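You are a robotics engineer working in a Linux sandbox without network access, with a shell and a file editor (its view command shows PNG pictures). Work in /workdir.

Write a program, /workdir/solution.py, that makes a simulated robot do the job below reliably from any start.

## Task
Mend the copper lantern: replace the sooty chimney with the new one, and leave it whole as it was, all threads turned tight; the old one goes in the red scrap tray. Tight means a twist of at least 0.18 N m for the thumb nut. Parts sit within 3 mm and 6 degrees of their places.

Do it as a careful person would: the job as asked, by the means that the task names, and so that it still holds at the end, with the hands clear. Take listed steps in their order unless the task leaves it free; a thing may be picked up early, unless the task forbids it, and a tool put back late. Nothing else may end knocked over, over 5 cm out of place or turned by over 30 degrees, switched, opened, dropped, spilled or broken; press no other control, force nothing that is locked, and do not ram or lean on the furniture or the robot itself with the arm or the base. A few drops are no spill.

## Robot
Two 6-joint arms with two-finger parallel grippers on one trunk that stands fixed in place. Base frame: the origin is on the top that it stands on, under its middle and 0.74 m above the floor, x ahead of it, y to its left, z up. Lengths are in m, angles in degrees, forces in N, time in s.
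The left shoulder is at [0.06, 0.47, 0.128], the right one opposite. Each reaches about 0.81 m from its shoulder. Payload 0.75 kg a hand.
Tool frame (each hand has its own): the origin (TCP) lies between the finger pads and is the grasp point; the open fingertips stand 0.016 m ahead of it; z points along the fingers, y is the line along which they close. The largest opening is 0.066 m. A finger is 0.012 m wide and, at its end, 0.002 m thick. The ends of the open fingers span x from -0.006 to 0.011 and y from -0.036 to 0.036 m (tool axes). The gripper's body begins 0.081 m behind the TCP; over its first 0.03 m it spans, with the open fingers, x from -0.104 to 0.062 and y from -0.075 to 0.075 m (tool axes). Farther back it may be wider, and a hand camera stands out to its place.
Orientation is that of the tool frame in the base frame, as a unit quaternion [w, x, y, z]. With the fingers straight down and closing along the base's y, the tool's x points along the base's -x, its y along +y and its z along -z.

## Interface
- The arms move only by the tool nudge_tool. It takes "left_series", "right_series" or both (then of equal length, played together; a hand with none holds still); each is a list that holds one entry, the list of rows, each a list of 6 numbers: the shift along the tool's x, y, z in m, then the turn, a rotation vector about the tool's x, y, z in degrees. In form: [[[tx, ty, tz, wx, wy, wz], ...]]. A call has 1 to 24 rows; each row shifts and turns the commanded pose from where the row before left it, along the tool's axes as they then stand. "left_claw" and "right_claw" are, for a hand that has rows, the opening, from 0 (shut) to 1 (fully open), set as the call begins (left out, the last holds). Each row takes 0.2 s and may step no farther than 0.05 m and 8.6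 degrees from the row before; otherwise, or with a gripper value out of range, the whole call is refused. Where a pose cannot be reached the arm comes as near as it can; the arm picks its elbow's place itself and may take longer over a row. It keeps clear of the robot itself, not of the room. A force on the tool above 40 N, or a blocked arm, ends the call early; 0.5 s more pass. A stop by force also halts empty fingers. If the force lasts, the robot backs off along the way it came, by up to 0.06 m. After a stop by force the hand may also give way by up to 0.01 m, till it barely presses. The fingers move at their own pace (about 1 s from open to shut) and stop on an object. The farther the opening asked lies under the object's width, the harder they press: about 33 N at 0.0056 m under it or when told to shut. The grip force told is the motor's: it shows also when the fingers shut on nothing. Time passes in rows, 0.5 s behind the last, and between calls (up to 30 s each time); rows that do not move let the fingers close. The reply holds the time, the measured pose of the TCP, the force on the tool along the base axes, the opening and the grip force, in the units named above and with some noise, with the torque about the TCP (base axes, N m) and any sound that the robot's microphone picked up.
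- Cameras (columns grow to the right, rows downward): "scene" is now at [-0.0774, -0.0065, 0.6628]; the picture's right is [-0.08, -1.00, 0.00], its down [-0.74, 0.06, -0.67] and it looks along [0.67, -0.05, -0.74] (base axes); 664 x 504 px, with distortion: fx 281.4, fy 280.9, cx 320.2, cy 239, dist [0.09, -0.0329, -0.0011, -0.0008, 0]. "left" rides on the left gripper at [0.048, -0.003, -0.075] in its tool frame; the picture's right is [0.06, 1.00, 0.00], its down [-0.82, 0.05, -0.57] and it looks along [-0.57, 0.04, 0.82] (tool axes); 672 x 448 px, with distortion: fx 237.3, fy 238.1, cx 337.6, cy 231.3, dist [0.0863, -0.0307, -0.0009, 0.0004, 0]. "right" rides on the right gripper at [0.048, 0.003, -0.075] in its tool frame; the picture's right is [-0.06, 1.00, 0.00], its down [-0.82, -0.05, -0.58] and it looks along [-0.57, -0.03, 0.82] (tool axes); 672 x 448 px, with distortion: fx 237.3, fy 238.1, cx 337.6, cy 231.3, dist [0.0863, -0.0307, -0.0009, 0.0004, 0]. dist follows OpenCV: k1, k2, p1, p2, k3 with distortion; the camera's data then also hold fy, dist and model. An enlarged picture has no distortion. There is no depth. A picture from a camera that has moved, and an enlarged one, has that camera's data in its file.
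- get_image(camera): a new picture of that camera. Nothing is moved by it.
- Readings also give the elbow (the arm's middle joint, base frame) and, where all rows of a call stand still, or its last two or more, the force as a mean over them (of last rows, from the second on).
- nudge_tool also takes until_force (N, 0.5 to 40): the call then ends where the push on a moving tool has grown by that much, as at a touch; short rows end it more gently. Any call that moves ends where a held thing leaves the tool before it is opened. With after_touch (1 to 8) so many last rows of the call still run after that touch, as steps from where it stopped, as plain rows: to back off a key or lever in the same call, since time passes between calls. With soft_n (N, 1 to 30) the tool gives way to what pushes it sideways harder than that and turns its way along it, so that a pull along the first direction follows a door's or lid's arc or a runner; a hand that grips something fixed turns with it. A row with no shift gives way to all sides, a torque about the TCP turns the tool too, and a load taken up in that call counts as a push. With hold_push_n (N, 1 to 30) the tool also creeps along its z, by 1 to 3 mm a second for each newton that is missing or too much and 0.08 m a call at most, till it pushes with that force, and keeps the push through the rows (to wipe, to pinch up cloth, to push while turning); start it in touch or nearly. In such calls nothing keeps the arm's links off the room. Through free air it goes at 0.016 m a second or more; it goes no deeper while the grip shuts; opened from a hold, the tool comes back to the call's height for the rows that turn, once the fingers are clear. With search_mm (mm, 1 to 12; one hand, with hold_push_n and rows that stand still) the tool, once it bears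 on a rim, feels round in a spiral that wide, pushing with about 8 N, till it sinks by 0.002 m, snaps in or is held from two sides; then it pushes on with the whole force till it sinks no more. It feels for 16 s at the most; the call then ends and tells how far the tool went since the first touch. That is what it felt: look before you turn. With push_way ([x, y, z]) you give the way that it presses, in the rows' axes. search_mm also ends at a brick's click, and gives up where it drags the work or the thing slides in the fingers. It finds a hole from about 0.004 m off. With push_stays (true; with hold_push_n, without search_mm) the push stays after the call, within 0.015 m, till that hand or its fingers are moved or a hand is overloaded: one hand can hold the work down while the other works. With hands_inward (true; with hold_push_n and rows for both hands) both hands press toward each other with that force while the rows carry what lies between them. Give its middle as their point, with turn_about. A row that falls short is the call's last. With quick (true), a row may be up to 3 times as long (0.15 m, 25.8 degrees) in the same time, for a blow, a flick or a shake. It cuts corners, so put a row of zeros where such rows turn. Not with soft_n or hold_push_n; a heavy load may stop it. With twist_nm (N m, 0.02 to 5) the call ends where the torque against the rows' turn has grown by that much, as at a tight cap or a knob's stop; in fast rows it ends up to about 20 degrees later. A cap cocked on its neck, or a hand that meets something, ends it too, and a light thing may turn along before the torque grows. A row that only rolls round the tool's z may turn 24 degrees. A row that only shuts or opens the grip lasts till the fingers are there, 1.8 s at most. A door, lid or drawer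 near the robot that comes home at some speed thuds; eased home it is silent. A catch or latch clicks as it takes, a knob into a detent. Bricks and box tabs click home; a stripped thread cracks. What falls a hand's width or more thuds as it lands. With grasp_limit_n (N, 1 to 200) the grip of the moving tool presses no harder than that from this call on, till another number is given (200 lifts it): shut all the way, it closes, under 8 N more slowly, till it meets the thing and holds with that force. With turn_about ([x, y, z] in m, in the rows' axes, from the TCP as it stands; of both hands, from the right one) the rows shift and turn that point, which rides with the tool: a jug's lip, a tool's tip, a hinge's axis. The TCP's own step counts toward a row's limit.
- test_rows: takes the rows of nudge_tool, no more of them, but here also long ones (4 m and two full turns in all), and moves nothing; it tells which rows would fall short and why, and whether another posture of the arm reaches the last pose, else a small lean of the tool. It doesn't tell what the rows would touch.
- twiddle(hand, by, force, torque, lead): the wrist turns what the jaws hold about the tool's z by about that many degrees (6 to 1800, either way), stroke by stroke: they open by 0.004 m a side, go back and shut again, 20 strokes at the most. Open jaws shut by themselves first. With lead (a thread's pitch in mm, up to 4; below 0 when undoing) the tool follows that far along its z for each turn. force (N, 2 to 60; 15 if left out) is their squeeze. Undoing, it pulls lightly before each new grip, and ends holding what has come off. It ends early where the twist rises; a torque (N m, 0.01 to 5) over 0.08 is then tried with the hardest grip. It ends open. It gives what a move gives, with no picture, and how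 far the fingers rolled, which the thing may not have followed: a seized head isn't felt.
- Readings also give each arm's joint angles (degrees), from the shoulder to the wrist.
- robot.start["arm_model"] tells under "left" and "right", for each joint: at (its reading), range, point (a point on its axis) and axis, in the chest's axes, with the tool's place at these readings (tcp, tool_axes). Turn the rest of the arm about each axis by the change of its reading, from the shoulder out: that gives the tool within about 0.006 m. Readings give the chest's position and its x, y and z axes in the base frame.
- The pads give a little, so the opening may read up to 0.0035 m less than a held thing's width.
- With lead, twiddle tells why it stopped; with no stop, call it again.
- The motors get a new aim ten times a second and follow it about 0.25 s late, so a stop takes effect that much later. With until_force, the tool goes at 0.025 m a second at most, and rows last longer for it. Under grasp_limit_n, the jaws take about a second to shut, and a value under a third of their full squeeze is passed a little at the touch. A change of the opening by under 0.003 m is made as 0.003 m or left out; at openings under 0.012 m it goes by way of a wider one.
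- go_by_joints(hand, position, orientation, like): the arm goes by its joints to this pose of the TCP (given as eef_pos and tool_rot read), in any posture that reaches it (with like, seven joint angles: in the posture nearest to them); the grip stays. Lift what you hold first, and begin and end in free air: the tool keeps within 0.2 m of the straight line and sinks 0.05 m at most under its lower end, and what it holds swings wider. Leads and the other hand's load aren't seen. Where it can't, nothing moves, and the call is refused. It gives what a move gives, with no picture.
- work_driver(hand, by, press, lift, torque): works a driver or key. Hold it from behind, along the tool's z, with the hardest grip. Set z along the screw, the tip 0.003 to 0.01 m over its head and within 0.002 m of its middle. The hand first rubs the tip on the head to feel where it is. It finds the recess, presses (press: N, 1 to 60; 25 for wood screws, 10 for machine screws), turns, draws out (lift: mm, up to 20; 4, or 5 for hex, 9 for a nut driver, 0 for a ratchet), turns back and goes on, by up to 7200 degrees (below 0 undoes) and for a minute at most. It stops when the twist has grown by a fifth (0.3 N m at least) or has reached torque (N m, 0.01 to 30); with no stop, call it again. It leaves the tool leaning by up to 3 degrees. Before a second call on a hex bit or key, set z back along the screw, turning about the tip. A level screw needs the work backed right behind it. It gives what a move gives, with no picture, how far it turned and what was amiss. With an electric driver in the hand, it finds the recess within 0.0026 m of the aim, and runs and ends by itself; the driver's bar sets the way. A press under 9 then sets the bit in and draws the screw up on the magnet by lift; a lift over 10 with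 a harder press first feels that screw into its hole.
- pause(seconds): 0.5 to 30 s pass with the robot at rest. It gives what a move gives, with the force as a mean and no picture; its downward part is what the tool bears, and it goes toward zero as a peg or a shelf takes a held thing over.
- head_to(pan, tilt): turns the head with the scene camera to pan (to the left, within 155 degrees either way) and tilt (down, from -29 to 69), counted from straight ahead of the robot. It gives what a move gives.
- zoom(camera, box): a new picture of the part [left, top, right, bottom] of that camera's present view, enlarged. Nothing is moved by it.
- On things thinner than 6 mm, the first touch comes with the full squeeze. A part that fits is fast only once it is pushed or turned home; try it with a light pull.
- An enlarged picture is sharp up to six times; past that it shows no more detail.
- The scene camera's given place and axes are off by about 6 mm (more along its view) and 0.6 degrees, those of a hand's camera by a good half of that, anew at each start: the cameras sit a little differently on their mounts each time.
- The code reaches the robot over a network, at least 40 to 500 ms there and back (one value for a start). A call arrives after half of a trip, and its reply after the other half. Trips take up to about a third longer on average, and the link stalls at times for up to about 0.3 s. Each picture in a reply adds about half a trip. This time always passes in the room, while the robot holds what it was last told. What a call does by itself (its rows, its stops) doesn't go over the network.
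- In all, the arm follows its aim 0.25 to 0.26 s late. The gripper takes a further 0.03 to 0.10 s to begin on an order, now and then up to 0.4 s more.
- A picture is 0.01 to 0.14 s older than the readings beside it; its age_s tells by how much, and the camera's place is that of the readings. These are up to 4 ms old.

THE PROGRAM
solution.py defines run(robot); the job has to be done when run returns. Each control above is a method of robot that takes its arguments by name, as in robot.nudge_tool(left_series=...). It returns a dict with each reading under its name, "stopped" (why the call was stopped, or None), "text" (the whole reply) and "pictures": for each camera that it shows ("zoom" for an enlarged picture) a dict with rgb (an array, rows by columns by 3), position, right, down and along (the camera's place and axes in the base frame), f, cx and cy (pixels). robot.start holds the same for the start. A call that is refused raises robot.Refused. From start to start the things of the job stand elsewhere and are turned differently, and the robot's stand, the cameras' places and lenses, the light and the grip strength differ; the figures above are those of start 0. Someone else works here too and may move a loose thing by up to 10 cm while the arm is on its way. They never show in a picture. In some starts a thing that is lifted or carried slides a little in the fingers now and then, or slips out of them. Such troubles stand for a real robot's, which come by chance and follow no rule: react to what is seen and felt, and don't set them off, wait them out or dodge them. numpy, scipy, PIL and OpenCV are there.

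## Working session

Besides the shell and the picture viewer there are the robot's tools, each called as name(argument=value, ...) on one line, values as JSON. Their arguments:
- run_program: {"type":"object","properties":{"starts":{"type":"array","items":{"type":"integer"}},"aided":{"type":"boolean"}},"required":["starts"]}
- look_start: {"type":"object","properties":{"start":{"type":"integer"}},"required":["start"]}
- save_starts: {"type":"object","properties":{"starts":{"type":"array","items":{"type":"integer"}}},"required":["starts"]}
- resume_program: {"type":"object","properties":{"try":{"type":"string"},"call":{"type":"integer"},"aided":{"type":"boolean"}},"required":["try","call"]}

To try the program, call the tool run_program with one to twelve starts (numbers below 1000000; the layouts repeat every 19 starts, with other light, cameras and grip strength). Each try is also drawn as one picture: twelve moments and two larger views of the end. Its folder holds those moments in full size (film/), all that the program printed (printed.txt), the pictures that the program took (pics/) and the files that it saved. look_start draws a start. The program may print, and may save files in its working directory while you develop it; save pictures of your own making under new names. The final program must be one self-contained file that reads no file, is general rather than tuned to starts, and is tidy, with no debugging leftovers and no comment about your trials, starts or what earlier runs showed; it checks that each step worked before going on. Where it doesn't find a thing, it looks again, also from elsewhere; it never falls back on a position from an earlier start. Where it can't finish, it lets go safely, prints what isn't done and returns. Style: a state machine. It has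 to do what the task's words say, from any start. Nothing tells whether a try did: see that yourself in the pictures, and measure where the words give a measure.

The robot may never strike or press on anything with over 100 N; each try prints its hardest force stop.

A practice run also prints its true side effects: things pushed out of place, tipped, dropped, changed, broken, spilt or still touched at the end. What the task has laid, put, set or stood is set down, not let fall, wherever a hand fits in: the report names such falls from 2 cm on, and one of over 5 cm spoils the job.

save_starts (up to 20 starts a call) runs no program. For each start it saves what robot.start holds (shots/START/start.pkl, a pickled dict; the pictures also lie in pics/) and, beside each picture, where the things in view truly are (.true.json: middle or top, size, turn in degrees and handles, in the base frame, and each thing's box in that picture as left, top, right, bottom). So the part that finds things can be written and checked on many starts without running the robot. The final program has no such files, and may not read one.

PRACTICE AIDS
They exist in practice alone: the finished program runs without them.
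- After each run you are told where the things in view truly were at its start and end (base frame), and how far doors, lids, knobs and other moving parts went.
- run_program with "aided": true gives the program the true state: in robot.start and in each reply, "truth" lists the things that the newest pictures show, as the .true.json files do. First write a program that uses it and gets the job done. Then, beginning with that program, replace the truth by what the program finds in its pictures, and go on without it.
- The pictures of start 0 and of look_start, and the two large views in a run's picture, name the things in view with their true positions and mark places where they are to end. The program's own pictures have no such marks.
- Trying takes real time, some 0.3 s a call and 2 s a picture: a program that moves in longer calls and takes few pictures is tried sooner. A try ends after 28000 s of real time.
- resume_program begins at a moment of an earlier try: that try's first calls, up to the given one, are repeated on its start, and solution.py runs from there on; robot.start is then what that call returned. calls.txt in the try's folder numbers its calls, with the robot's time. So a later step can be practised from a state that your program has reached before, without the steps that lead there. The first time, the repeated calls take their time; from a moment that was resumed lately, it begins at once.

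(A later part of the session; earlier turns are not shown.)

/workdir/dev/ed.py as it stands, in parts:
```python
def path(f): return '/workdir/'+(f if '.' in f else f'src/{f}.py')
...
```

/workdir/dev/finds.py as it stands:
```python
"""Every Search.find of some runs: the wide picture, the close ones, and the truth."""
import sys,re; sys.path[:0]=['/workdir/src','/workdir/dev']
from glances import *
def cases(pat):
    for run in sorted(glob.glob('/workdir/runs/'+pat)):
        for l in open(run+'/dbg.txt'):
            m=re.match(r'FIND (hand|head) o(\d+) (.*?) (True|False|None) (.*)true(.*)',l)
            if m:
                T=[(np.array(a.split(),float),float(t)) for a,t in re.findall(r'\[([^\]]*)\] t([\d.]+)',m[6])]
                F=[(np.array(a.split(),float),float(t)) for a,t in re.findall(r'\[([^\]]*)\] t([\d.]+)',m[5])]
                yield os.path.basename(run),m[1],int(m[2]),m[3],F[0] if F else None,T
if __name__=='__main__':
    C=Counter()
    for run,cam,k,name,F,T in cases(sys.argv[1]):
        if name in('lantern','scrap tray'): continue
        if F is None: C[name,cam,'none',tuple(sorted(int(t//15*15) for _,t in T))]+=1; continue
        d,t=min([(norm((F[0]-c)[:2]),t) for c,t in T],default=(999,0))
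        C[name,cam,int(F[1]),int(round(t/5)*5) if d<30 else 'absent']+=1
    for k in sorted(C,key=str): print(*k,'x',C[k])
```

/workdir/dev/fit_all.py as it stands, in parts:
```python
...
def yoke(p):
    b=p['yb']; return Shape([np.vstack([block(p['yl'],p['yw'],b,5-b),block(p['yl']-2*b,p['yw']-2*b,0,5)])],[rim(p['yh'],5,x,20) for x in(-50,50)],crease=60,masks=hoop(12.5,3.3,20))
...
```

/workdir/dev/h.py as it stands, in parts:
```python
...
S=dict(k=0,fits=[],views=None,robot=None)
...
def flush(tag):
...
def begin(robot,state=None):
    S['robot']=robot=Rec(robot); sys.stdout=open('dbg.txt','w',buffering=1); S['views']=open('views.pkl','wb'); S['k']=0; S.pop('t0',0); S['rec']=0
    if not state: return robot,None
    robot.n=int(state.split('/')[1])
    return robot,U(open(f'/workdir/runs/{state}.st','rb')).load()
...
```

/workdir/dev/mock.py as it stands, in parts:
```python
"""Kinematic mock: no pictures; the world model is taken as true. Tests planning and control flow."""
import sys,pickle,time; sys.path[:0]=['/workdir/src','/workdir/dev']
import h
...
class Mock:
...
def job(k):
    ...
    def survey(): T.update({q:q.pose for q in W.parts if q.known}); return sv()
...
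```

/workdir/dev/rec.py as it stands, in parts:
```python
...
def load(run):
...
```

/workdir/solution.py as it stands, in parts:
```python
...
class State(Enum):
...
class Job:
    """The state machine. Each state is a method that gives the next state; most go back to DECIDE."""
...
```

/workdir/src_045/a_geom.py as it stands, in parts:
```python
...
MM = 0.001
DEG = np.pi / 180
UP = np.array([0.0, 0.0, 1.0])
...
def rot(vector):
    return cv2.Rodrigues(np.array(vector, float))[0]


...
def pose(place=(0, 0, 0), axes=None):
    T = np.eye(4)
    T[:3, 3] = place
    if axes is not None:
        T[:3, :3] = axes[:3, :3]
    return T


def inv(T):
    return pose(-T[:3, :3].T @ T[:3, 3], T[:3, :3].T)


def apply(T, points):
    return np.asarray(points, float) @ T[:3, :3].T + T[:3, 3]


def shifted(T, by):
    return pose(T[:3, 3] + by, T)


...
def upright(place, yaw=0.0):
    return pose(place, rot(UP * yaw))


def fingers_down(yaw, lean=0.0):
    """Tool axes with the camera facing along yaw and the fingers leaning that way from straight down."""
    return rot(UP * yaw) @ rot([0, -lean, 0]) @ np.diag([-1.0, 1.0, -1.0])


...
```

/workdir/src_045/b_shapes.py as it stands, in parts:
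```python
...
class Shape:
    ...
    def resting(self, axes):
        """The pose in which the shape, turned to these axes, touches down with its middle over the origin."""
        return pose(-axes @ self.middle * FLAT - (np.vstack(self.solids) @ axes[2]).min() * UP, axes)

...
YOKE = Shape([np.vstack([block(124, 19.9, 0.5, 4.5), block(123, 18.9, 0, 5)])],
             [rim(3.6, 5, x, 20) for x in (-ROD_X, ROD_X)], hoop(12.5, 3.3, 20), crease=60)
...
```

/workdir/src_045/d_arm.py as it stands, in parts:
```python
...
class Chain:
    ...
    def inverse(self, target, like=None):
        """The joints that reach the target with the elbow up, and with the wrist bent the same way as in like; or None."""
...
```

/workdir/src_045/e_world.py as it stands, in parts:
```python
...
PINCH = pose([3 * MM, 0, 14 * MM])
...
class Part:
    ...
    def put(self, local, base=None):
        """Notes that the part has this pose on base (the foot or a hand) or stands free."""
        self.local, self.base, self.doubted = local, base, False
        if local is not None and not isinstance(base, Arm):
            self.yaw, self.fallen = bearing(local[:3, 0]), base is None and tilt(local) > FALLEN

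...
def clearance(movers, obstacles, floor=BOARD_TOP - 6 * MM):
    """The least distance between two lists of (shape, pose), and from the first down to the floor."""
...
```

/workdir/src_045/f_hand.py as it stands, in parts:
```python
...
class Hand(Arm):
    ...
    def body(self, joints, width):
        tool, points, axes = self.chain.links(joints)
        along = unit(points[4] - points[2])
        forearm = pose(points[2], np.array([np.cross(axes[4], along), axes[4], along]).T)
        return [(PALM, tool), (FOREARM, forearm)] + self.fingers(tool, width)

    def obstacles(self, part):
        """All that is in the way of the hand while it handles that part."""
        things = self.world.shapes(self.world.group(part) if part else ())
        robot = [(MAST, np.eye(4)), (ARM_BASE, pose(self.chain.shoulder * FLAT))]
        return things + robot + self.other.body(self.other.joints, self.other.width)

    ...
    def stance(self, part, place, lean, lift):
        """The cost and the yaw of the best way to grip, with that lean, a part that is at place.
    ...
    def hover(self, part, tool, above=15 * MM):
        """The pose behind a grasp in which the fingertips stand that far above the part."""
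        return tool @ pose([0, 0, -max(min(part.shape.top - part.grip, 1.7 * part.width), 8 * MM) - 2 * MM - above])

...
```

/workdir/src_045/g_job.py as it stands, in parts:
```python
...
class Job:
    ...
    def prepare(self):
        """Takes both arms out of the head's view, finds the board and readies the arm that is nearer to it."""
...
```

```bash
cd /workdir; cat dev/mk_fallen.py; cat > dev/y178.py <<'E'
import sys; sys.path[:0]=['/workdir/dev']
from mock import *
import io,os
os.makedirs('/tmp/y',exist_ok=True); os.chdir('/tmp/y')
J=job(7); so=sys.stdout; sys.stdout=io.StringIO(); J.prepare(); J.survey(); sys.stdout=so
W,A=J.world,J.hand
W.nuts[0].put(upright([.109,-.158,.01])); W.nuts[1].put(upright([.335,-.222,.01]))
for t in (0,8,15,-8):
    ax=rot(UP*34*DEG)@rot([t*DEG,0,0])
    W.yoke.put(shifted(YOKE.resting(ax),[.276,-.156,.01]))
    p=W.yoke; print(t,p.fallen,(apply(p.pose,YOKE.middle)/MM).round(1),'clear',clearance([(YOKE,p.pose)],A.obstacles(p),-1)/MM)
    if not p.fallen:
        for lean in range(0,76,15): print('  stance',lean,A.stance(p,p.pose,lean*DEG,0))
        continue
    for yaw in (90,270):
      for lean in range(-60,61,15):
        axes=p.pose[:3,:3]@fingers_down(yaw*DEG,lean*DEG)
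        point=apply(p.pose,p.grip*UP); point[2]=max(point[2]-3*MM,.0165); tool=pose(point,axes)@inv(PINCH)
        out=[]
        for T in (tool,A.hover(p,tool),shifted(tool,25*MM*UP)):
            j=A.chain.inverse(T)
            if j is None: out.append(None); continue
            b=A.body(j,p.opening); ob=A.obstacles(p)
            out.append((round(j[4]/DEG),round(min(*(j-A.chain.low),*(A.chain.high-j))/DEG),round(clearance(b[:2],ob,.01)/MM),round(clearance(b[2:],ob,.01)/MM)))
        print('  ',yaw,lean,out)
E
python dev/y178.py
```

```text
import sys; sys.path[:0]=['/workdir/dev']
from mock import *
import io
rng=np.random.default_rng(int(sys.argv[1]))
h.S['robot']=Mock(); h.S['views']=None
for name,slope in [('new',90),('new',90),('globe',90),('cowl',110),('cowl',170),('yoke',105),('yoke',105),('yoke',105),('nut',38),('nut',90),('nut',180),('nut',180)]:
    J=job(7); W=J.world; H=J.hand; so=sys.stdout; sys.stdout=b=io.StringIO(); t=time.time(); e=''
    J.prepare(); J.survey()
    p=W.nuts[0] if name=='nut' else getattr(W,name)
    while True:
        c=apply(W.board,[rng.uniform(-.3,.2),rng.uniform(-.15,.22),0])
        if norm((c-W.foot.pose[:3,3])[:2])>.07+p.shape.radius: break
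    yaw=rng.uniform(-np.pi,np.pi)
    p.put(shifted(p.shape.resting(rot(UP*yaw)@rot(np.eye(3)[int(p.round)]*slope*DEG)),c*FLAT+W.level(c)*UP))
    info=f"{name} {slope} at {(c/MM).round()[:2]} lv {W.level(c)} reach {norm((c-H.chain.shoulder)[:2]):.2f} top {wrap(bearing(p.pose[:3,2])-H.outward(p.pose))/DEG:.0f}"
    def lg(local,base): 
        global info; info+=f" -> lean {np.arccos(-H.tool[2,2])/DEG:.0f} q {(H.joints[3:]/DEG).round()} tilt {tilt(H.held.pose)/DEG:.0f}"; Hand.let_go(H,local,base)
    H.let_go=lg; t=time.time()
    try:
        H.gather(p); info+=f" pick lean {np.arccos(-H.tool[2,2])/DEG:.0f} side {np.arcsin(H.tool[2,1])/DEG:.0f} q {(H.joints[3:]/DEG).round()}"; J.empty_hand()
    except Trouble as x: e=str(x)
    except Exception: e=traceback.format_exc()[-700:]
    sys.stdout=so; print(info,e,f'{time.time()-t:.0f}s',[l for l in b.getvalue().split('\n') if l.startswith(('JUMP','STRAI'))][1:])
0 False [ 276.  -156.    27.9] clear 6.384347944220993
  stance 0 (inf, 0.0)
  stance 15 (inf, 0.0)
  stance 30 (inf, 0.0)
  stance 45 (inf, 0.0)
  stance 60 (inf, 0.0)
  stance 75 (inf, 0.0)
8 True [ 276. -156.   29.] clear 4.132082775463274
   90 -60 [(94, 30, -26, -14), (99, 25, -15, -26), (96, 28, -26, -22)]
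   90 -45 [(82, 39, -26, -14), (88, 36, -19, -26), (85, 39, -26, -14)]
   90 -30 [(71, 47, -26, -2), (77, 47, -20, -14), (75, 49, -22, -2)]
   90 -15 [(61, 52, -27, 8), (67, 55, -18, 7), (65, 55, -20, 10)]
   90 0 [(54, 55, -17, 12), (60, 59, -11, 23), (58, 58, -12, 17)]
   90 15 [(52, 56, -1, 13), (58, 59, 18, 28), (56, 59, 8, 17)]
   90 30 [(57, 53, 21, 12), (62, 56, 40, 32), (60, 56, 33, 17)]
   90 45 [(65, 38, 3, 13), (70, 40, 24, 28), (68, 42, 21, 21)]
   90 60 [(76, 27, -9, 6), (80, 28, 6, 10), (78, 30, 3, 21)]
   270 -60 [(76, 38, -46, 6), (80, 40, -33, 12), (78, 42, -21, 21)]
   270 -45 [(65, 47, -10, 11), (70, 49, 10, 27), (68, 50, 15, 21)]
   270 -30 [(57, 53, 27, 10), (62, 56, 40, 32), (60, 56, 40, 17)]
   270 -15 [(52, 56, 24, 11), (58, 59, 40, 26), (56, 58, 24, 15)]
   270 0 [(54, 56, 8, 12), (60, 59, 10, 22), (58, 58, 8, 15)]
   270 15 [(61, 53, -9, 9), (66, 55, -5, 12), (65, 55, -7, 15)]
   270 30 [(71, 43, -19, -1), (76, 44, -16, -13), (75, 44, -13, -1)]
   270 45 [(82, 36, -27, -15), (88, 36, -17, -24), (85, 37, -27, -15)]
   270 60 [(93, 31, -26, -17), (99, 25, -20, -26), (96, 28, -21, -25)]
15 True [ 276.  -156.    29.7] clear 2.399572466845384
   90 -60 [(88, 35, -26, -13), (94, 30, -18, -27), (91, 33, -26, -18)]
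   90 -45 [(77, 43, -26, -8), (83, 41, -19, -25), (80, 44, -25, -8)]
   90 -30 [(66, 50, -26, 4), (72, 52, -20, -3), (70, 52, -20, 5)]
   90 -15 [(57, 54, -20, 10), (63, 57, -13, 18), (62, 56, -17, 16)]
   90 0 [(53, 56, -13, 13), (58, 60, 0, 25), (57, 59, -6, 17)]
   90 15 [(54, 55, 12, 12), (59, 58, 31, 31), (57, 58, 19, 18)]
   90 30 [(60, 46, 13, 12), (65, 48, 40, 36), (63, 50, 40, 20)]
   90 45 [(70, 32, -3, 12), (74, 34, 21, 22), (72, 36, 13, 22)]
   90 60 [(82, 22, -18, 2), (85, 24, -9, 1), (83, 26, -6, 16)]
   270 -60 [(82, 34, -60, 6), (85, 35, -52, 3), (83, 38, -35, 17)]
   270 -45 [(70, 43, -26, 12), (74, 45, -10, 21), (72, 47, -1, 22)]
   270 -30 [(60, 50, 10, 12), (65, 53, 33, 35), (63, 54, 35, 20)]
   270 -15 [(54, 55, 40, 11), (59, 58, 40, 29), (57, 58, 40, 16)]
   270 0 [(52, 56, 16, 12), (58, 60, 21, 24), (57, 59, 14, 16)]
   270 15 [(57, 54, 0, 12), (63, 58, 0, 20), (61, 57, -1, 17)]
   270 30 [(66, 48, -12, 7), (72, 48, -13, -1), (70, 49, -12, 6)]
   270 45 [(77, 39, -25, -9), (82, 39, -16, -25), (80, 40, -18, -9)]
   270 60 [(88, 33, -25, -18), (94, 30, -20, -27), (91, 33, -20, -21)]
-8 True [ 276. -156.   29.] clear 8.318683610289911
   90 -60 [(105, 19, -46, -17), (110, 14, -33, -26), (107, 17, -26, -22)]
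   90 -45 [(94, 30, -26, -14), (100, 24, -15, -27), (97, 27, -26, -22)]
   90 -30 [(83, 39, -26, -15), (89, 35, -17, -27), (86, 38, -26, -15)]
   90 -15 [(72, 46, -26, -3), (77, 47, -20, -16), (75, 48, -23, -3)]
   90 0 [(62, 52, -27, 7), (67, 54, -18, 7), (66, 54, -20, 10)]
   90 15 [(54, 55, -17, 11), (60, 59, -11, 22), (59, 58, -13, 17)]
   90 30 [(52, 56, -4, 12), (58, 59, 15, 27), (56, 59, 6, 16)]
   90 45 [(56, 53, 23, 12), (61, 57, 40, 32), (59, 56, 30, 16)]
   90 60 [(65, 39, 4, 12), (69, 41, 26, 29), (67, 43, 22, 20)]
   270 -60 [(65, 47, -8, 10), (69, 50, 12, 28), (67, 51, 17, 20)]
   270 -45 [(56, 53, 29, 10), (61, 56, 40, 31), (59, 56, 40, 16)]
   270 -30 [(52, 56, 23, 10), (58, 59, 40, 25), (56, 59, 22, 15)]
   270 -15 [(54, 55, 6, 12), (60, 59, 8, 21), (59, 58, 6, 15)]
   270 0 [(61, 52, -10, 8), (67, 54, -8, 9), (66, 54, -8, 14)]
   270 15 [(72, 42, -20, -3), (77, 43, -16, -15), (75, 44, -16, -3)]
   270 30 [(83, 35, -25, -17), (88, 36, -19, -24), (86, 37, -25, -17)]
   270 45 [(94, 30, -26, -17), (100, 24, -19, -26), (97, 27, -22, -26)]
   270 60 [(105, 19, -27, -19), (110, 14, -18, -27), (107, 17, -26, -22)]
```

```bash
cd /workdir; sed -n 225,300p runs/045_start178/calls.txt | cut -c1-130 | paste - - - | cut -c1-200; cat src/c_vision.py | sed -n 1,200p
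```

```text
225 337.5 s nudge_tool	226 338.9 s nudge_tool	227 339.9 s nudge_tool
228 340.9 s nudge_tool	229 341.8 s nudge_tool	230 342.8 s nudge_tool
231 343.8 s nudge_tool	232 344.8 s nudge_tool	233 344.9 s zoom
234 346.2 s nudge_tool	235 347.2 s nudge_tool	236 347.3 s zoom
237 351.2 s nudge_tool	238 352.0 s go_by_joints	239 353.0 s nudge_tool
240 354.6 s nudge_tool	241 358.0 s nudge_tool	242 358.1 s zoom
243 358.4 s zoom	244 360.6 s zoom	245 361.9 s zoom
246 363.5 s zoom	247 365.6 s zoom	248 367.5 s zoom
249 371.7 s nudge_tool	250 371.8 s zoom	251 372.3 s zoom
252 372.6 s zoom	253 376.7 s nudge_tool	254 376.8 s zoom
255 377.2 s zoom	256 379.1 s nudge_tool	257 379.1 s zoom
258 379.6 s zoom	259 380.2 s zoom	260 381.6 s nudge_tool
261 381.6 s zoom	262 382.0 s zoom	263 383.2 s go_by_joints
264 384.2 s nudge_tool	265 385.4 s nudge_tool	266 388.4 s nudge_tool
267 388.5 s zoom	268 388.8 s zoom	269 391.1 s zoom
270 392.5 s zoom	271 394.0 s zoom	272 396.2 s zoom
273 398.1 s zoom	274 402.4 s nudge_tool	275 402.4 s zoom
276 403.0 s zoom	277 405.3 s nudge_tool	278 405.4 s zoom
279 405.7 s zoom	280 407.7 s nudge_tool	281 407.8 s zoom
282 408.2 s zoom	283 408.8 s zoom	284 410.1 s nudge_tool
285 410.2 s zoom	286 410.6 s zoom	287 412.1 s go_by_joints
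288 413.1 s nudge_tool	289 414.5 s nudge_tool	290 417.4 s nudge_tool
291 417.4 s zoom	292 417.8 s zoom	293 420.5 s zoom
294 421.9 s zoom	295 423.2 s zoom	296 425.4 s zoom
297 427.4 s zoom	298 431.7 s nudge_tool	299 431.7 s zoom
300 432.3 s zoom		
from b_shapes import *
# ----------------------------------------------------------------------------
# Seeing: shapes are fitted to the edges in a picture
# ----------------------------------------------------------------------------

class View:
    """A picture without distortion, and the pose of its camera (x right, y down, z along)."""

    def __init__(self, picture):
        rgb = np.ascontiguousarray(picture["rgb"], np.uint8)
        self.f, self.centre = float(picture["f"]), np.array([picture["cx"], picture["cy"]], float)
        if picture.get("dist") is not None:
            lens = np.array([[self.f, 0, self.centre[0]], [0, picture["fy"], self.centre[1]], [0, 0, 1]])
            plain = lens.copy()
            plain[1, 1] = self.f
            rgb = cv2.undistort(rgb, lens, np.array(picture["dist"], float), None, plain)
        axes = np.array([picture["right"], picture["down"], picture["along"]], float).T
        self.pose = pose(picture["position"], Rotation.from_matrix(axes).as_matrix())
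        self.rgb = rgb
        self.size = np.array(rgb.shape[1::-1])
        level = np.log(cv2.GaussianBlur(rgb.astype(np.float32), (0, 0), 0.9) + 20)
        r, g, b = cv2.split(level)
        self.tones = cv2.merge([(r + g + b) / 3, 1.5 * (r - g), (r + g) / 2 - b])

    def project(self, points):
        local = apply(inv(self.pose), points)
        return self.f * local[..., :2] / np.maximum(local[..., 2:], 1e-4) + self.centre

    def on_level(self, pixels, z):
        """Where the rays through these pixels meet the level plane at height z."""
        flat = (np.asarray(pixels, float) - self.centre) / self.f
        rays = np.concatenate([flat, np.ones(flat.shape[:-1] + (1,))], -1) @ self.pose[:3, :3].T
        return self.pose[:3, 3] + rays * (z - self.pose[2, 3]) / np.minimum(rays[..., 2:], -1e-3)

    def shows(self, points, border=4):
        pixels = self.project(points)
        return np.all((pixels > border) & (pixels < self.size - 1 - border), -1)

    def tone_at(self, points):
        columns, rows = self.project(points[self.shows(points)]).astype(int).T
        return np.median(self.tones[rows, columns], 0)

    def silhouette(self, things):
        mask = np.zeros(self.size[::-1], np.uint8)
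        for shape, T in things:
            for points in shape.solids:
                pixels = np.clip(self.project(apply(T, points)), -9999, 9999).round().astype(np.int32)
                cv2.fillConvexPoly(mask, cv2.convexHull(pixels), 1)
        return mask

    def match(self, likeness, shape, T):
        """Slides a shape on its level to where likeness is high within its silhouette and low around it."""
        inside = cv2.morphologyEx(self.silhouette([(shape, T)]), cv2.MORPH_OPEN, np.ones((3, 3)))
        if not inside.any():
            return 0.0, T
        reach = int(np.sqrt(inside.sum()) / 2) + 2
        around = cv2.dilate(inside, np.ones((reach | 1, reach | 1))) - inside
        x, y, w, h = cv2.boundingRect(around | inside)
        template = (inside / inside.sum() - around / max(around.sum(), 1))[y:y + h, x:x + w].astype(np.float32)
        window = np.pad(likeness, reach)[y:y + h + 2 * reach, x:x + w + 2 * reach]
        _, score, _, corner = cv2.minMaxLoc(cv2.matchTemplate(window, template, cv2.TM_CCORR))
        place = self.on_level(self.project(T[:3, 3]) + corner - reach, T[2, 3])
        return score, pose(place, T)

    def edge_points(self, things, others=(), spacing=5.0):
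        """Points on the visible edges of things, a list of (shape, pose), with the edges' directions."""
        eye = self.pose[:3, 3]
        points, ways = [], []
        for shape, T in things:
            a, b = (apply(T, ends) for ends in shape.outline(apply(inv(T), eye)))
            length = np.minimum(np.linalg.norm(self.project(a) - self.project(b), axis=1), 1500)
            total = np.cumsum(length)
            marks = np.arange(spacing / 2, total[-1] if len(total) else 0, spacing)
            k = np.searchsorted(total, marks)
            points.append(b[k] + (a[k] - b[k]) * ((total[k] - marks) / length[k])[:, None])
            ways.append(unit(b[k] - a[k]))
        points, ways = np.vstack(points), np.vstack(ways)
        keep = self.shows(points)
        points, ways = points[keep], ways[keep]
        for group, grow in ((things, -0.1 * MM), (others, 0.7 * MM)):
            for shape, T in group:
                keep = ~shape.hides(apply(inv(T), eye), apply(inv(T), points), grow)
                points, ways = points[keep], ways[keep]
        return points, ways

    def normals(self, points, ways):
        pixels = self.project(points)
        along = unit(self.project(points + 0.1 * MM * ways) - pixels)
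        return pixels, along[:, ::-1] * [1, -1]

    def steps_across(self, pixels, normals, reach):
        """For each pixel, the offsets along its normal and the strengths of the tone steps there."""
        offsets = np.arange(-reach - 2, reach + 3, dtype=float)
        grid = pixels[:, None] + normals[:, None] * offsets[None, :, None]
        side = (normals[:, ::-1] * [1, -1])[:, None]
        tones = sum(cv2.remap(self.tones, (grid + k * side).astype(np.float32), None, cv2.INTER_LINEAR,
                              borderMode=cv2.BORDER_REPLICATE) for k in (-2, 0, 2)) / 3
        slope = np.linalg.norm(tones[:, 2:] - tones[:, :-2], axis=2) / 2
        before, here, after = slope[:, :-2], slope[:, 1:-1], slope[:, 2:]
        peak = (here >= before) & (here > after) & (here > 0.012)
        fine = np.clip(0.5 * (before - after) / np.minimum(before - 2 * here + after, -1e-9), -0.5, 0.5)
        return offsets[2:-2] + fine, np.where(peak, here / (here + 0.03), 0)

    def best_shifts(self, pixels, normals, reach, count):
        """The shifts in the picture, up to reach pixels, that lay these edge pixels best on the picture's edges."""
        scale = int(np.clip(reach // 20, 2, 4))
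        small = cv2.resize(self.tones, None, fx=1 / scale, fy=1 / scale, interpolation=cv2.INTER_AREA)
        gx, gy = cv2.Sobel(small, -1, 1, 0, scale=1 / 8), cv2.Sobel(small, -1, 0, 1, scale=1 / 8)
        xx, yy, xy = (gx * gx).sum(2), (gy * gy).sum(2), (gx * gy).sum(2)
        field = cv2.GaussianBlur(cv2.merge([xx - yy, 2 * xy]) / (xx + yy + 0.03 ** 2)[..., None], (0, 0), 1.0)
        r = int(reach // scale) + 1
        field = np.pad(field, ((r, r), (r, r), (0, 0)))
        score = np.zeros((2 * r + 1, 2 * r + 1), np.float32)
        cells = np.clip(((pixels + 0.5) // scale).astype(int), 0, np.array(small.shape[1::-1]) - 1)
        for (u, v), (nx, ny) in zip(cells, normals):
            patch = field[v:v + 2 * r + 1, u:u + 2 * r + 1]
            score += patch[..., 0] * (nx * nx - ny * ny) + patch[..., 1] * (2 * nx * ny)
        peaks = np.argwhere(score >= cv2.dilate(score, np.ones((5, 5))))
        peaks = peaks[np.argsort(-score[peaks[:, 0], peaks[:, 1]])[:count]]
        return (peaks[:, ::-1] - r) * float(scale)

    def refine(self, things, others, frame, spread, move, widths):
        """Improves move, a shift and turn of things in the axes of frame; gives it with the share of edges met."""
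        share, count = 0.0, 0
        for width in widths:
            M = frame @ pose(move[:3], rot(move[3:])) @ inv(frame)
            points, ways = self.edge_points([(shape, M @ T) for shape, T in things], others)
            count = len(points)
            if count < 12:
                return move, 0.0, count
            pixels, normals = self.normals(points, ways)
            offsets, strength = self.steps_across(pixels, normals, int(2.5 * width + 1))
            rate = self.rates(apply(inv(M @ frame), points), frame, move)
            rate = np.einsum("ik,ikj->ij", normals, rate)
            step = np.zeros(6)
            for sigma in width * np.array([1.0, 0.85, 0.7, 0.6]):
                likely = strength * np.exp(-0.5 * ((offsets - (rate @ step)[:, None]) / sigma) ** 2)
                total = likely.sum(1) + 1e-9
                aim = (likely * offsets).sum(1) / total
                weight = total / (total + 0.15) / (2 * sigma) ** 2
                normal = rate.T @ (rate * weight[:, None]) + np.diag(spread ** -2.0)
                step = np.linalg.solve(normal, rate.T @ (weight * aim) - move * spread ** -2.0)
            move = move + step
            miss = (offsets - (rate @ step)[:, None]) / 1.5
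            share = float((np.minimum(strength / 0.45, 1) * np.exp(-0.5 * miss ** 2)).max(1).mean())
        return move, share, count

    def rates(self, local, frame, move):
        """How the pixels of these points change with each of the six numbers of move."""
        def pixels(m):
            return self.project(apply(frame @ pose(m[:3], rot(m[3:])), local))
        now = pixels(move)
        return np.stack([(pixels(move + 1e-5 * e) - now) / 1e-5 for e in np.eye(6)], -1)

    def fit(self, things, others, frame, spread, search=0.0, guesses=3):
        """Moves things as one body onto the picture's edges.

        spread is how far they may shift along (m) and turn about (rad) the axes of frame; search is how far
        off (m) they may be across the view. Gives the motion and the share of their edges that were found.
        """
        spread = np.maximum(np.array(spread, float), 1e-6)
        starts = [np.zeros(6)]
        points, ways = self.edge_points(things, others)
        if len(points) < 12:
            return np.eye(4), 0.0
        if search:
            depth = np.median(apply(inv(self.pose), points)[:, 2])
            rate = self.rates(apply(inv(frame), points), frame, starts[0]).reshape(-1, 6)
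            normal = rate.T @ rate / len(points) + np.diag(spread ** -2.0) * 25
            for shift in self.best_shifts(*self.normals(points, ways), min(search * self.f / depth, 250), guesses):
                if norm(shift) > 4:
                    starts.append(np.linalg.solve(normal, rate.T @ np.tile(shift, len(points)) / len(points)))
        tries = [self.refine(things, others, frame, spread, move, (7, 4, 2.5, 1.6)) for move in starts]
        move = max(tries, key=lambda t: t[1] * min(1.0, 1.5 * t[2] / len(points)))[0]
        move, share, _ = self.refine(things, others, frame, spread, move, (2.0, 1.3, 1.1))
        return frame @ pose(move[:3], rot(move[3:])) @ inv(frame), share


class Camera:
    def __init__(self, robot, name):
        self.robot, self.name = robot, name
        self.lens, self.error = View(robot.start["pictures"][name]), np.zeros(3)

    def picture(self, points, margin, lens=None):
        """An enlarged picture that takes in these points."""
        lens = lens or self.lens
        points = np.vstack([points + margin * way for way in np.vstack([np.eye(3), -np.eye(3)])])
        pixels = (lens.project(points) - lens.centre) * 1.04 + lens.centre
        middle = (pixels.min(0) + pixels.max(0)) / 2
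        low = np.clip(np.minimum(pixels.min(0), middle - [60, 40]), [70, 0], lens.size - [190, 80])
        high = np.clip(pixels.max(0), low + [120, 80], lens.size - [70, 0])
        view = View(self.robot.zoom(camera=self.name, box=[int(x) for x in (*low, *high)])["pictures"]["zoom"])
        view.pose = shifted(view.pose, self.error)
        return view
```

```bash
cd /workdir; cat > from178.py <<'E'
import sys; sys.path[:0]=['/workdir/dev']
from h import *
def run(robot):
    robot,_=begin(robot); J=Job(robot); S['most']=3
    J.prepare()
    for p in J.world.nuts+[J.world.yoke]: p.put(None)
    def stop(): raise AssertionError('enough')
    J.take_off=stop
    try: J.run(State.SURVEY)
    except Exception: flush('end'); print(traceback.format_exc()[-1500:])
E
cp from178.py solution.py; cat lg.sh ov.sh
```

```text
#!/bin/bash
cat /workdir/runs/$(cd /workdir/runs; ls -d $1* | head -1)/dbg.txt | tr -s ' ' | sed 's/\[ /[/g; s/ \]/]/g'
#!/bin/bash
# overview of a run
/workdir/lg.sh $1 | grep -E "^(KEEP|=====|PICK|PLACE|GREMLIN|GATHER|UNLOADED|SLIDE|MISSES|GAUGE|SHAKE|[A-Z_]+:|Not done|The lantern|Assert|Trace)" | sed -E 's/ cpu [0-9]+//; s/===== //; s/KEEP /#/; s/\.[0-9]?( |\]|$)/\1/g; s/thumb //; s/ lean 0//' | tr '\n' ';' | sed 's/;#/\n#/g'; echo
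```

resume_program(try="045_start178", call=241, aided=true)

```text
start 178: the program crashed; ended at 358 s after 0 calls; force stops 0; side effects: none; picture: runs/046_start178/film.png
truly, at the start (base frame, m): new chimney middle [0.311, 0.081, 0.046], turned -114.0 degrees; ribbed amber globe middle [0.255, -0.071, 0.093], turned 45.0 degrees; copper cowl middle [0.255, -0.071, 0.152], turned 45.0 degrees; brass yoke middle [0.255, -0.071, 0.189], turned 45.0 degrees; thumb nut middle [0.219, -0.106, 0.184], turned 45.0 degrees; thumb nut middle [0.29, -0.035, 0.184], turned 45.0 degrees; sooty chimney middle [0.255, -0.071, 0.084], turned 45.0 degrees; scrap top [0.406, -0.004, 0.014], turned 59.0 degrees; lantern foot middle [0.255, -0.071, 0.1], turned 45.0 degrees; grey work board middle [0.283, -0.099, 0.005], turned 45.0 degrees; red scrap tray middle [0.406, -0.004, 0.023], turned 59.0 degrees; lantern leaflet middle [0.297, 0.351, 0.133], turned 46.0 degrees
truly, at the end (base frame, m): new chimney middle [0.311, 0.08, 0.046], turned -114.0 degrees; ribbed amber globe middle [0.254, -0.071, 0.093], turned 46.0 degrees; copper cowl middle [0.254, -0.071, 0.152], turned 46.0 degrees; brass yoke middle [0.276, -0.156, 0.029], turned 34.0 degrees; thumb nut middle [0.109, -0.158, 0.018], turned 1.0 degrees; thumb nut middle [0.335, -0.222, 0.018], turned -37.0 degrees; sooty chimney middle [0.254, -0.071, 0.084], turned 46.0 degrees; scrap top [0.406, -0.004, 0.014], turned 59.0 degrees; lantern leaflet middle [0.297, 0.351, 0.133], turned 46.0 degrees
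Traceback (most recent call last):
  File "solution.py", line 4, in run
    robot,_=begin(robot); J=Job(robot); S['most']=3
                            ~~~^^^^^^^
  File "/workdir/src/g_job.py", line 36, in __init__
    self.head = Camera(robot, "scene")
                ~~~~~~^^^^^^^^^^^^^^^^
  File "/workdir/src/c_vision.py", line 182, in __init__
    self.lens, self.error = View(robot.start["pictures"][name]), np.zeros(3)
                                 ~~~~~~~~~~~~~~~~~~~~~~~^^^^^^
KeyError: 'scene'
```

save_starts(starts=[178])

```text
shots/178: start.pkl, pics/000_scene.true.json, pics/000_right.true.json, pics/000_left.true.json
```

```bash
cd /workdir; cat dev/rec.py | head -30; cat > from178.py <<'E'
import sys; sys.path[:0]=['/workdir/dev']
from h import *
def run(robot):
    s0=pickle.load(open('/workdir/shots/178/start.pkl','rb'))
    now=dict(robot.start); 
    pics={c:robot.get_image(camera=c)['pictures'][c] for c in('scene','left','right')}
    robot,_=begin(robot); robot.start={**s0,**now,'pictures':pics}; J=Job(robot); S['most']=3
    J.prepare()
    for p in J.world.nuts+[J.world.yoke]: p.put(None)
    def stop(): raise AssertionError('enough')
    J.take_off=stop
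    try: J.run(State.SURVEY)
    except Exception: flush('end'); print(traceback.format_exc()[-1500:])
E
cp from178.py solution.py
```

```text
import time, pickle, glob, os, numpy as np
class Rec:
    """Dev proxy: logs each call and reply (pictures by their order in pics/)."""
    def __init__(s,robot):
        s._r=robot; s.start=robot.start; s.Refused=robot.Refused; s._f=open('log.pkl','wb'); s.n=0; s.npic=0
        s._log('start',{},robot.start)
    def _log(s,name,kw,r):
        d=dict(r); d['pictures']={c:{k:v for k,v in p.items() if k!='rgb'} for c,p in r.get('pictures',{}).items()}
        pickle.dump((name,kw,d),s._f); s._f.flush()
    def __getattr__(s,name):
        def f(**kw):
            s.n+=1
            t=time.time(); r=getattr(s._r,name)(**kw); r['real']=time.time()-t; s._log(name,kw,r); s.last=r; return r
        return f
def load(run):
    from PIL import Image
    L=[]; f=open(run+'/log.pkl','rb')
    while True:
        try: L.append(pickle.load(f))
        except EOFError: break
    files=sorted((p for p in glob.glob(run+'/pics/*.png') if not os.path.basename(p).startswith('000')),key=lambda p:int(os.path.basename(p).split('_')[0]))
    pics=[]; last=L[0][2]
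    for name,kw,d in L[1:]:
        if 'time' in d: last=d
        for c,p in d['pictures'].items():
            p=dict(p); p['cam']=kw['camera']; p['read']=last; p['truth']=d.get('truth'); pics.append(p)
    files=files[len(files)-len(pics):]
    for p,fn in zip(pics,files): p['file']=fn; p['rgb']=np.array(Image.open(fn).convert('RGB'))
    return L,pics
def log(run):
```

resume_program(try="045_start178", call=241, aided=true)

```text
start 178: the program ran to its end; ended at 402 s after 38 calls; force stops 0; side effects: none; picture: runs/048_start178/film.png
truly, at the start (base frame, m): new chimney middle [0.311, 0.081, 0.046], turned -114.0 degrees; ribbed amber globe middle [0.255, -0.071, 0.093], turned 45.0 degrees; copper cowl middle [0.255, -0.071, 0.152], turned 45.0 degrees; brass yoke middle [0.255, -0.071, 0.189], turned 45.0 degrees; thumb nut middle [0.219, -0.106, 0.184], turned 45.0 degrees; thumb nut middle [0.29, -0.035, 0.184], turned 45.0 degrees; sooty chimney middle [0.255, -0.071, 0.084], turned 45.0 degrees; scrap top [0.406, -0.004, 0.014], turned 59.0 degrees; lantern foot middle [0.255, -0.071, 0.1], turned 45.0 degrees; grey work board middle [0.283, -0.099, 0.005], turned 45.0 degrees; red scrap tray middle [0.406, -0.004, 0.023], turned 59.0 degrees; lantern leaflet middle [0.297, 0.351, 0.133], turned 46.0 degrees
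truly, at the end (base frame, m): new chimney middle [0.311, 0.08, 0.046], turned -114.0 degrees; ribbed amber globe middle [0.254, -0.071, 0.093], turned 46.0 degrees; copper cowl middle [0.254, -0.071, 0.152], turned 46.0 degrees; brass yoke middle [0.276, -0.156, 0.029], turned 34.0 degrees; thumb nut middle [0.109, -0.158, 0.018], turned 1.0 degrees; thumb nut middle [0.335, -0.222, 0.018], turned -37.0 degrees; sooty chimney middle [0.254, -0.071, 0.084], turned 46.0 degrees; scrap top [0.406, -0.004, 0.014], turned 59.0 degrees; lantern foot middle [0.254, -0.071, 0.1], turned 46.0 degrees; grey work board middle [0.283, -0.099, 0.005], turned 45.0 degrees; lantern leaflet middle [0.297, 0.351, 0.133], turned 46.0 degrees; red scrap tray middle [0.406, -0.004, 0.023], turned 59.0 degrees
```

```bash
cd /workdir; cp built_045.py solution.py; ./lg.sh 048_start178 | grep -v "^ #" | cut -c1-200 | tail -45
```

```text
 travel 0.0 s
 fit 6 549 0.86 [-7.7 5.1 2.1 3. 1.7 -3.3]
 fit 6 281 0.85 [0.2 0.1 0.9 -0. 0.1 0.1]
 true [254 -71 100] t0
 look lantern [255.7 -78.1 10.] 44.2 dq [0.2 0.2 -2.9 1.6 0.]
 fit 7 642 0.87 [-0. -0.3 -0.3 -0. -0.1 -0.]
 fit 7 328 0.87 [0.1 0. 0.3 -0. 0.1 -0.]
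 true [254 -71 100] t0
 look lantern [255.5 -78.2 10.] 44.2 dq [0.2 0.2 -2.8 1.6 -0.]
 fit 8 83 0.39 [1.3 0.1 0.4 -0.2 0.2 0.3]
 fit 9 73 0.4 [-5.5 -12.9 4.4 2.9 -2.3 0.]
 travel 0.0 s
 fit 10 53 0.46 [-0.9 -9.4 0.6 1.3 1.5 -0.5]
 fit 11 249 0.93 [-1.6 -1.4 2.8 0.5 0.1 0.4]
FIND hand o11 new chimney True [313 72 46] t0 true [311 80 46] t0
 travel 0.0 s
 fit 12 122 0.96 [-1.2 2. 0.2 1.6 0.1 -0.4]
FIND hand o12 thumb nut True [108 -162 18] t0 true [109 -158 18] t0 [335 -222 18] t0
 travel 0.0 s
 fit 13 118 0.95 [-0.7 2. -0.6 1.4 -0.4 -7.4]
FIND hand o13 thumb nut True [331 -229 18] t0 true [109 -158 18] t0 [335 -222 18] t0
 travel 0.0 s
 fit 14 156 0.91 [-0.8 -0.9 0.4 -5.3 -7.4 2.1]
FIND hand o14 yoke True [263 -142 18] t113 true [276 -156 29] t51
 travel 0.0 s
 fit 15 147 0.86 [-0.1 -0.2 -2.7 -10.8 1.1 1.9]
FIND hand o15 yoke True [268 -139 14] t113 true [276 -156 29] t51
Traceback (most recent call last):
 File "solution.py", line 12, in run
 try: J.run(State.SURVEY)
 ~~~~~^^^^^^^^^^^^^^
 File "/workdir/src/g_job.py", line 49, in run
 state = getattr(self, state.name.lower())() if steps < MOST_STEPS else self.give_up()
 ~~~~~~~~~~~~~~~~~~~~~~~~~~~~~~~~~^^
 File "/workdir/dev/h.py", line 14, in g
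 if before: before(self,*a,**k)
 ~~~~~~^^^^^^^^^^^^^
 File "/workdir/dev/h.py", line 97, in entered
 if S['robot'] is not None and S.get('views'): keep(J)
 ~~~~^^^
 File "/workdir/dev/h.py", line 81, in keep
 n=S['robot'].n; P(open(f'{n}.st','wb')).dump(obj); print('KEEP',n)
 ~~~~~~~~~~~~~~~~~~~~~~~~~~~~^^^^^
AttributeError: Can't get local object 'run.<locals>.stop'
```

```bash
cd /workdir; cat gr.sh; for r in 038 039 041 042; do echo == $r; ls -d runs/${r}_* | wc -l; for d in runs/${r}_*; do [ -f $d/dbg.txt ] && echo "$(basename $d) g=$(grep -c GREMLIN $d/dbg.txt) $(grep -E '^(Not done|The lantern|Assert)' $d/dbg.txt | cut -c1-60) | $(grep -E '^[A-Z_]+:' $d/dbg.txt | grep -v gremlin | cut -c1-70| sort | uniq -c | tr -s ' ' | tr '\n' ';')"; done; done; cat dev/evs.py; cat dev/mkset.py
```

```text
#!/bin/bash
# drops of a gremlin run
for d in /workdir/runs/$1*; do n=$(basename $d); echo "== $n"; /workdir/lg.sh $n | awk '
/^GREMLIN/ {name=($2=="thumb")?"nut":$2; printf "\n%s", $0; k=0; next}
/^FIND/ {if (name!="" && index($0,name) && k<'${2:-5}') {k++; s=$0; sub(/FIND /,"",s); printf " | %s", s}; next}
/^(GATHER|UNLOADED)/ {k=0; printf " | %s", $0; next}
/^[A-Z_]+: / {if ($0 !~ /gremlin/ && $0!=last) printf " | %s", substr($0,1,70); last=$0}
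/^Assert|Error/ {printf " | %s", $0}' | sed -E 's/thumb nut|chimney//g; s/ True//g; s/\.( |\])/\1/g; s/  +/ /g; s/GREMLIN/G/'; echo; done
== 038
10
038_start13 g=5 Not done: the cowl is not in its place; the yoke is not in i |  5 SURVEY: the cowl is nowhere to be seen;
038_start24 g=1 AssertionError: enough | 
038_start25 g=8 AssertionError: enough |  1 PUT_ON: the yoke does not go onto the rods; 2 STAND_UP: the fingers missed the yoke;
038_start27 g=2 AssertionError: enough |  1 DRAW_NEAR: there is no room for the hand; 1 STAND_UP: the globe is not where it was;
038_start28 g=2 Not done: the new chimney is not in its place; the thumb nut |  5 STAND_UP: the hand cannot get at the fallen thumb nut;
038_start29 g=6 AssertionError: enough | 
038_start35 g=4 Not done: the cowl is not in its place; the yoke is not in i |  5 SURVEY: the cowl is nowhere to be seen; 1 TAKE_OFF: the cowl does not come off;
038_start39 g=5 AssertionError: enough |  1 SET_ASIDE: the cowl does not touch down where it should; 1 TAKE_OFF: stopped in row 2 (right hand): the held thing left the tool;;
038_start42 g=5 AssertionError: enough | 
038_start57 g=8 AssertionError: enough |  1 PUT_ON: the globe is not where it was; 1 STAND_UP: a pose is out of reach;
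== 039
10
039_start108 g=0 The lantern is mended. | 
039_start111 g=0 The lantern is mended. |  1 PUT_ON: stopped in row 9 (right hand): the held thing left the tool; t; 1 PUT_ON: the cowl is not where it was; 1 SET_ASIDE: stopped in row 5 (right hand): the held thing left the tool;
039_start112 g=0 The lantern is mended. | 
039_start113 g=0 The lantern is mended. |  1 PUT_ON: stopped in row 5 (right hand): the held thing left the tool; t; 1 PUT_ON: stopped in row 6 (right hand): the held thing left the tool; t; 1 PUT_ON: stopped in row 7 (right hand): the held thing left the tool; t; 1 PUT_ON: stopped in row 9 (right hand): the held thing left the tool; t; 1 SET_ASIDE: stopped in row 4 (right hand): the held thing left the tool;
039_start114 g=0 The lantern is mended. | 
039_start115 g=0 The lantern is mended. |  1 PUT_ON: the yoke is not where it was;
039_start117 g=0 The lantern is mended. | 
039_start118 g=0 The lantern is mended. | 
039_start119 g=0 The lantern is mended. | 
039_start121 g=0 The lantern is mended. |  1 PUT_ON: the yoke is not where it was;
== 041
3
041_start126 g=0 AssertionError: time limit | 
041_start40 g=0 AssertionError: time limit |  1 STAND_UP: the new chimney is not where it was;
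041_start71 g=0 AssertionError: time limit |  5 DRAW_NEAR: the lantern is not where it was; 1 TAKE_OFF: the thumb nut is not between the fingers;
== 042
8
042_start130 g=2 Not done: the new chimney is not in its place; the globe is  |  5 SCRAP: the sooty chimney is not where it was; 1 SET_ASIDE: stopped in row 5 (right hand): the held thing left the tool;
042_start131 g=2 AssertionError: time limit |  2 PUT_ON: the cowl is not where it was; 1 SCRAP: stopped in row 5 (right hand): the held thing left the tool; th; 4 STAND_UP: the cowl is not where it seemed to lie; 1 SURVEY: stopped in row 9 (right hand): the held thing left the tool; t; 4 SURVEY: the cowl is nowhere to be seen; 1 UNLOAD: the globe does not touch down where it should;
042_start132 g=1 Not done: the new chimney is not in its place; the cowl is n |  5 SURVEY: the cowl is nowhere to be seen;
042_start133 g=2 Not done: the new chimney is not in its place; the cowl is n |  5 SURVEY: the cowl is nowhere to be seen;
042_start135 g=1 Not done: the new chimney is not in its place; the globe is  |  5 SCRAP: the sooty chimney is not where it was;
042_start136 g=2 Not done: the new chimney is not in its place; the globe is  |  5 SURVEY: the globe is nowhere to be seen;
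042_start137 g=1 Not done: the new chimney is not in its place; the thumb nut |  5 SURVEY: the thumb nut is nowhere to be seen;
042_start139 g=5 AssertionError: time limit |  1 SCRAP: stopped in row 3 (right hand): the force on the tool passed its; 1 SCRAP: the fingers missed the sooty chimney; 1 SCRAP: the sooty chimney is not where it was; 1 SURVEY: the globe is nowhere to be seen;
"""Replays Search.find on the offline cases. args: set [filter words] ; env V=1 draws the wrong ones, A=1 lists all."""
from finds import *
import dv,time
def view(pf,T):
    p=dict(pf[0]); p['rgb']=np.array(Image.open(pf[1]).convert('RGB')); v=View(p); v.pose=T; return v
class Cam:
    def __init__(s,c): s.c=c; s.wide=None
    def picture(s,points,margin):
        c=s.c
        if s.wide is None: s.wide=s.last=view(c['wide'],c['pose']); return s.wide
        for pf in c['close']:
            v=view(pf,c['pose'])
            if v.shows(points,25).all(): s.last=v; return v
        w=s.wide; px=w.project(np.vstack([points+margin*e for e in np.vstack([np.eye(3),-np.eye(3)])]))
        k=min(2.8,*(w.size/np.ptp(px,axis=0))); o=(px.min(0)+px.max(0))/2*k-w.size/2
        p=dict(c['wide'][0],rgb=cv2.warpAffine(w.rgb,np.array([[k,0,-o[0]],[0,k,-o[1]]]),tuple(w.size),flags=cv2.INTER_CUBIC),f=w.f*k,cx=w.centre[0]*k-o[0],cy=w.centre[1]*k-o[1])
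        s.last=v=View(p); v.pose=c['pose']; return v
def setup(c):
    W=World(); W.board=c['board']; W.tray.put(c['tray'])
    part=next(p for p in W.parts if p.name==c['name']); part.put(None)
    others=[(eval(n),T) for n,T in c['others']]; W.shapes=lambda without=():others
    cam=Cam(c); return W,part,cam,Search(W,cam),others
def fold(name,t): return min(t,180-t) if 'chimney' in name or name=='globe' else t
def one(ic):
    i,c=ic; tag=f"#{i}# {c['run'][2:].replace('_start','s')} o{c['k']} {c['cam']} {c['name']}"
    if not all(any(w in tag for w in ws.split(',')) for ws in sys.argv[2:]): return None
    W,part,cam,S,others=setup(c); S.cover=[(MAST,np.eye(4))]*(c['cam']=='hand'); t0=time.process_time(); r=S.find(part); dt=time.process_time()-t0; im=None
    if r:
        m=apply(part.pose,part.shape.middle)/MM; d,t,z=min((norm((m-p)[:2]),t,p[2]) for p,t in c['T']); f=tilt(part.pose)/DEG
        res='absent' if d>35 else 'ok' if abs(fold(c['name'],f)-fold(c['name'],t))<(9 if c['cam']=='hand' else 20) and part.fallen==(fold(c['name'],t)>9) else 'wrong'
        txt=f"got {f:.0f} true {t:.0f} d {d:.0f} dz {m[2]-z:.0f}"
    else: res,txt='none' if min(p[2] for p,t in c['T'])>-9 else 'ok',str([(p.astype(int).tolist(),int(t)) for p,t in c['T']])+(' (was found)' if c['F'] else '')
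    if res!='ok' or os.environ.get('A'):
        im=dv.draw(cam.last,[(part.shape,part.pose)],others) if r else cam.last.rgb.copy()
        if r:
            px=cam.last.project(part.points); mid=(px.min(0)+px.max(0))/2; h=max(np.ptp(px,axis=0).max()*.8,50); im=cv2.getRectSubPix(im,(int(2*h),)*2,tuple(mid.round()+.5))
        im=cv2.resize(im,(250,250),interpolation=cv2.INTER_AREA if len(im)>250 else cv2.INTER_NEAREST); cv2.putText(im,f"{i} {c['cam']} {res} {txt[:16]}",(3,14),0,0.42,(255,255,0),1)
    return c,tag,res,txt,dt,im
if __name__=='__main__':
    from multiprocessing import Pool
    cv2.setNumThreads(1); C=Counter(); ims=[]; D={}
    for c,tag,res,txt,dt,im in filter(None,Pool(2).map(one,list(enumerate(pickle.load(open(f'/workdir/v/{sys.argv[1]}.pkl','rb')))),2)):
        C[c['name'],c['cam'],res]+=1; D.setdefault((c['name'],c['cam']),[]).append(dt)
        if im is not None: print(tag,res,txt); ims.append(im)
    for k in sorted(D): print(*k,{x[2]:C[x] for x in C if x[:2]==k},'cpu',round(np.mean(D[k]),1),round(max(D[k]),1))
    if ims: dv.sheet(ims[:24],min(6,len(ims)))
"""Collects the finds of some runs as offline cases."""
from finds import *
import dv
out=[]; cache={}; done=set()
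for run,cam,k,name,F,T in cases(sys.argv[1]):
    if name in('lantern','scrap tray') or not T: continue
    if run not in cache:
        R='/workdir/runs/'+run; cache={run:(dv.views(run),*pictures(R),sorted(int(os.path.basename(f)[:-3]) for f in glob.glob(R+'/*.st')))}; seen=[]
    V,L,P,ST=cache[run]; d=V.get(k)
    if d is None or not d['tag'].startswith('find '+name): continue
    n=d['call']; zs=[m for m in sorted(P) if m<=n and 'box' in P[m][0]]
    want='scene' if cam=='head' else 'right'
    if not zs or zs[-1]!=n or P[n][0]['camera']!=want or (run,k) in done: continue
    done.add((run,k)); wide=n
    while wide-1 in zs and P[wide-1][0]['camera']==want: wide-=1
    if abs(json.load(open(P[wide][3][:-3]+'json'))['f']-P[wide][1]['f'])>.2: print('skip',run,k); continue
    pose_=d['fits'][-1]['pose']
    key=(cam,name,str([((c/4).round(),t) for c,t in T]),str((pose_[:3,3]*30).round()),F and tuple((F[0][:2]/30).round()))
    if key in seen: continue
    seen.append(key)
    J=U(open(f'/workdir/runs/{run}/{max([s for s in ST if s<=n] or ST[:1])}.st','rb')).load()
    close=[]
    for m in sorted(P):
        if m>wide:
            if m!=(close or [wide])[-1]+1 or P[m][0]['camera']!=want: break
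            close.append(m)
    pic=lambda m:(P[m][1],P[m][3])
    out.append(dict(run=run,cam=cam,k=k,name=name,F=F,T=T,pose=pose_,wide=pic(wide),close=[pic(m) for m in close],others=d['fits'][-1]['others'],board=J.world.board,tray=J.world.tray.local))
pickle.dump(out,open(sys.argv[2],'wb')); print(len(out),Counter((c['name'],c['cam']) for c in out))
```

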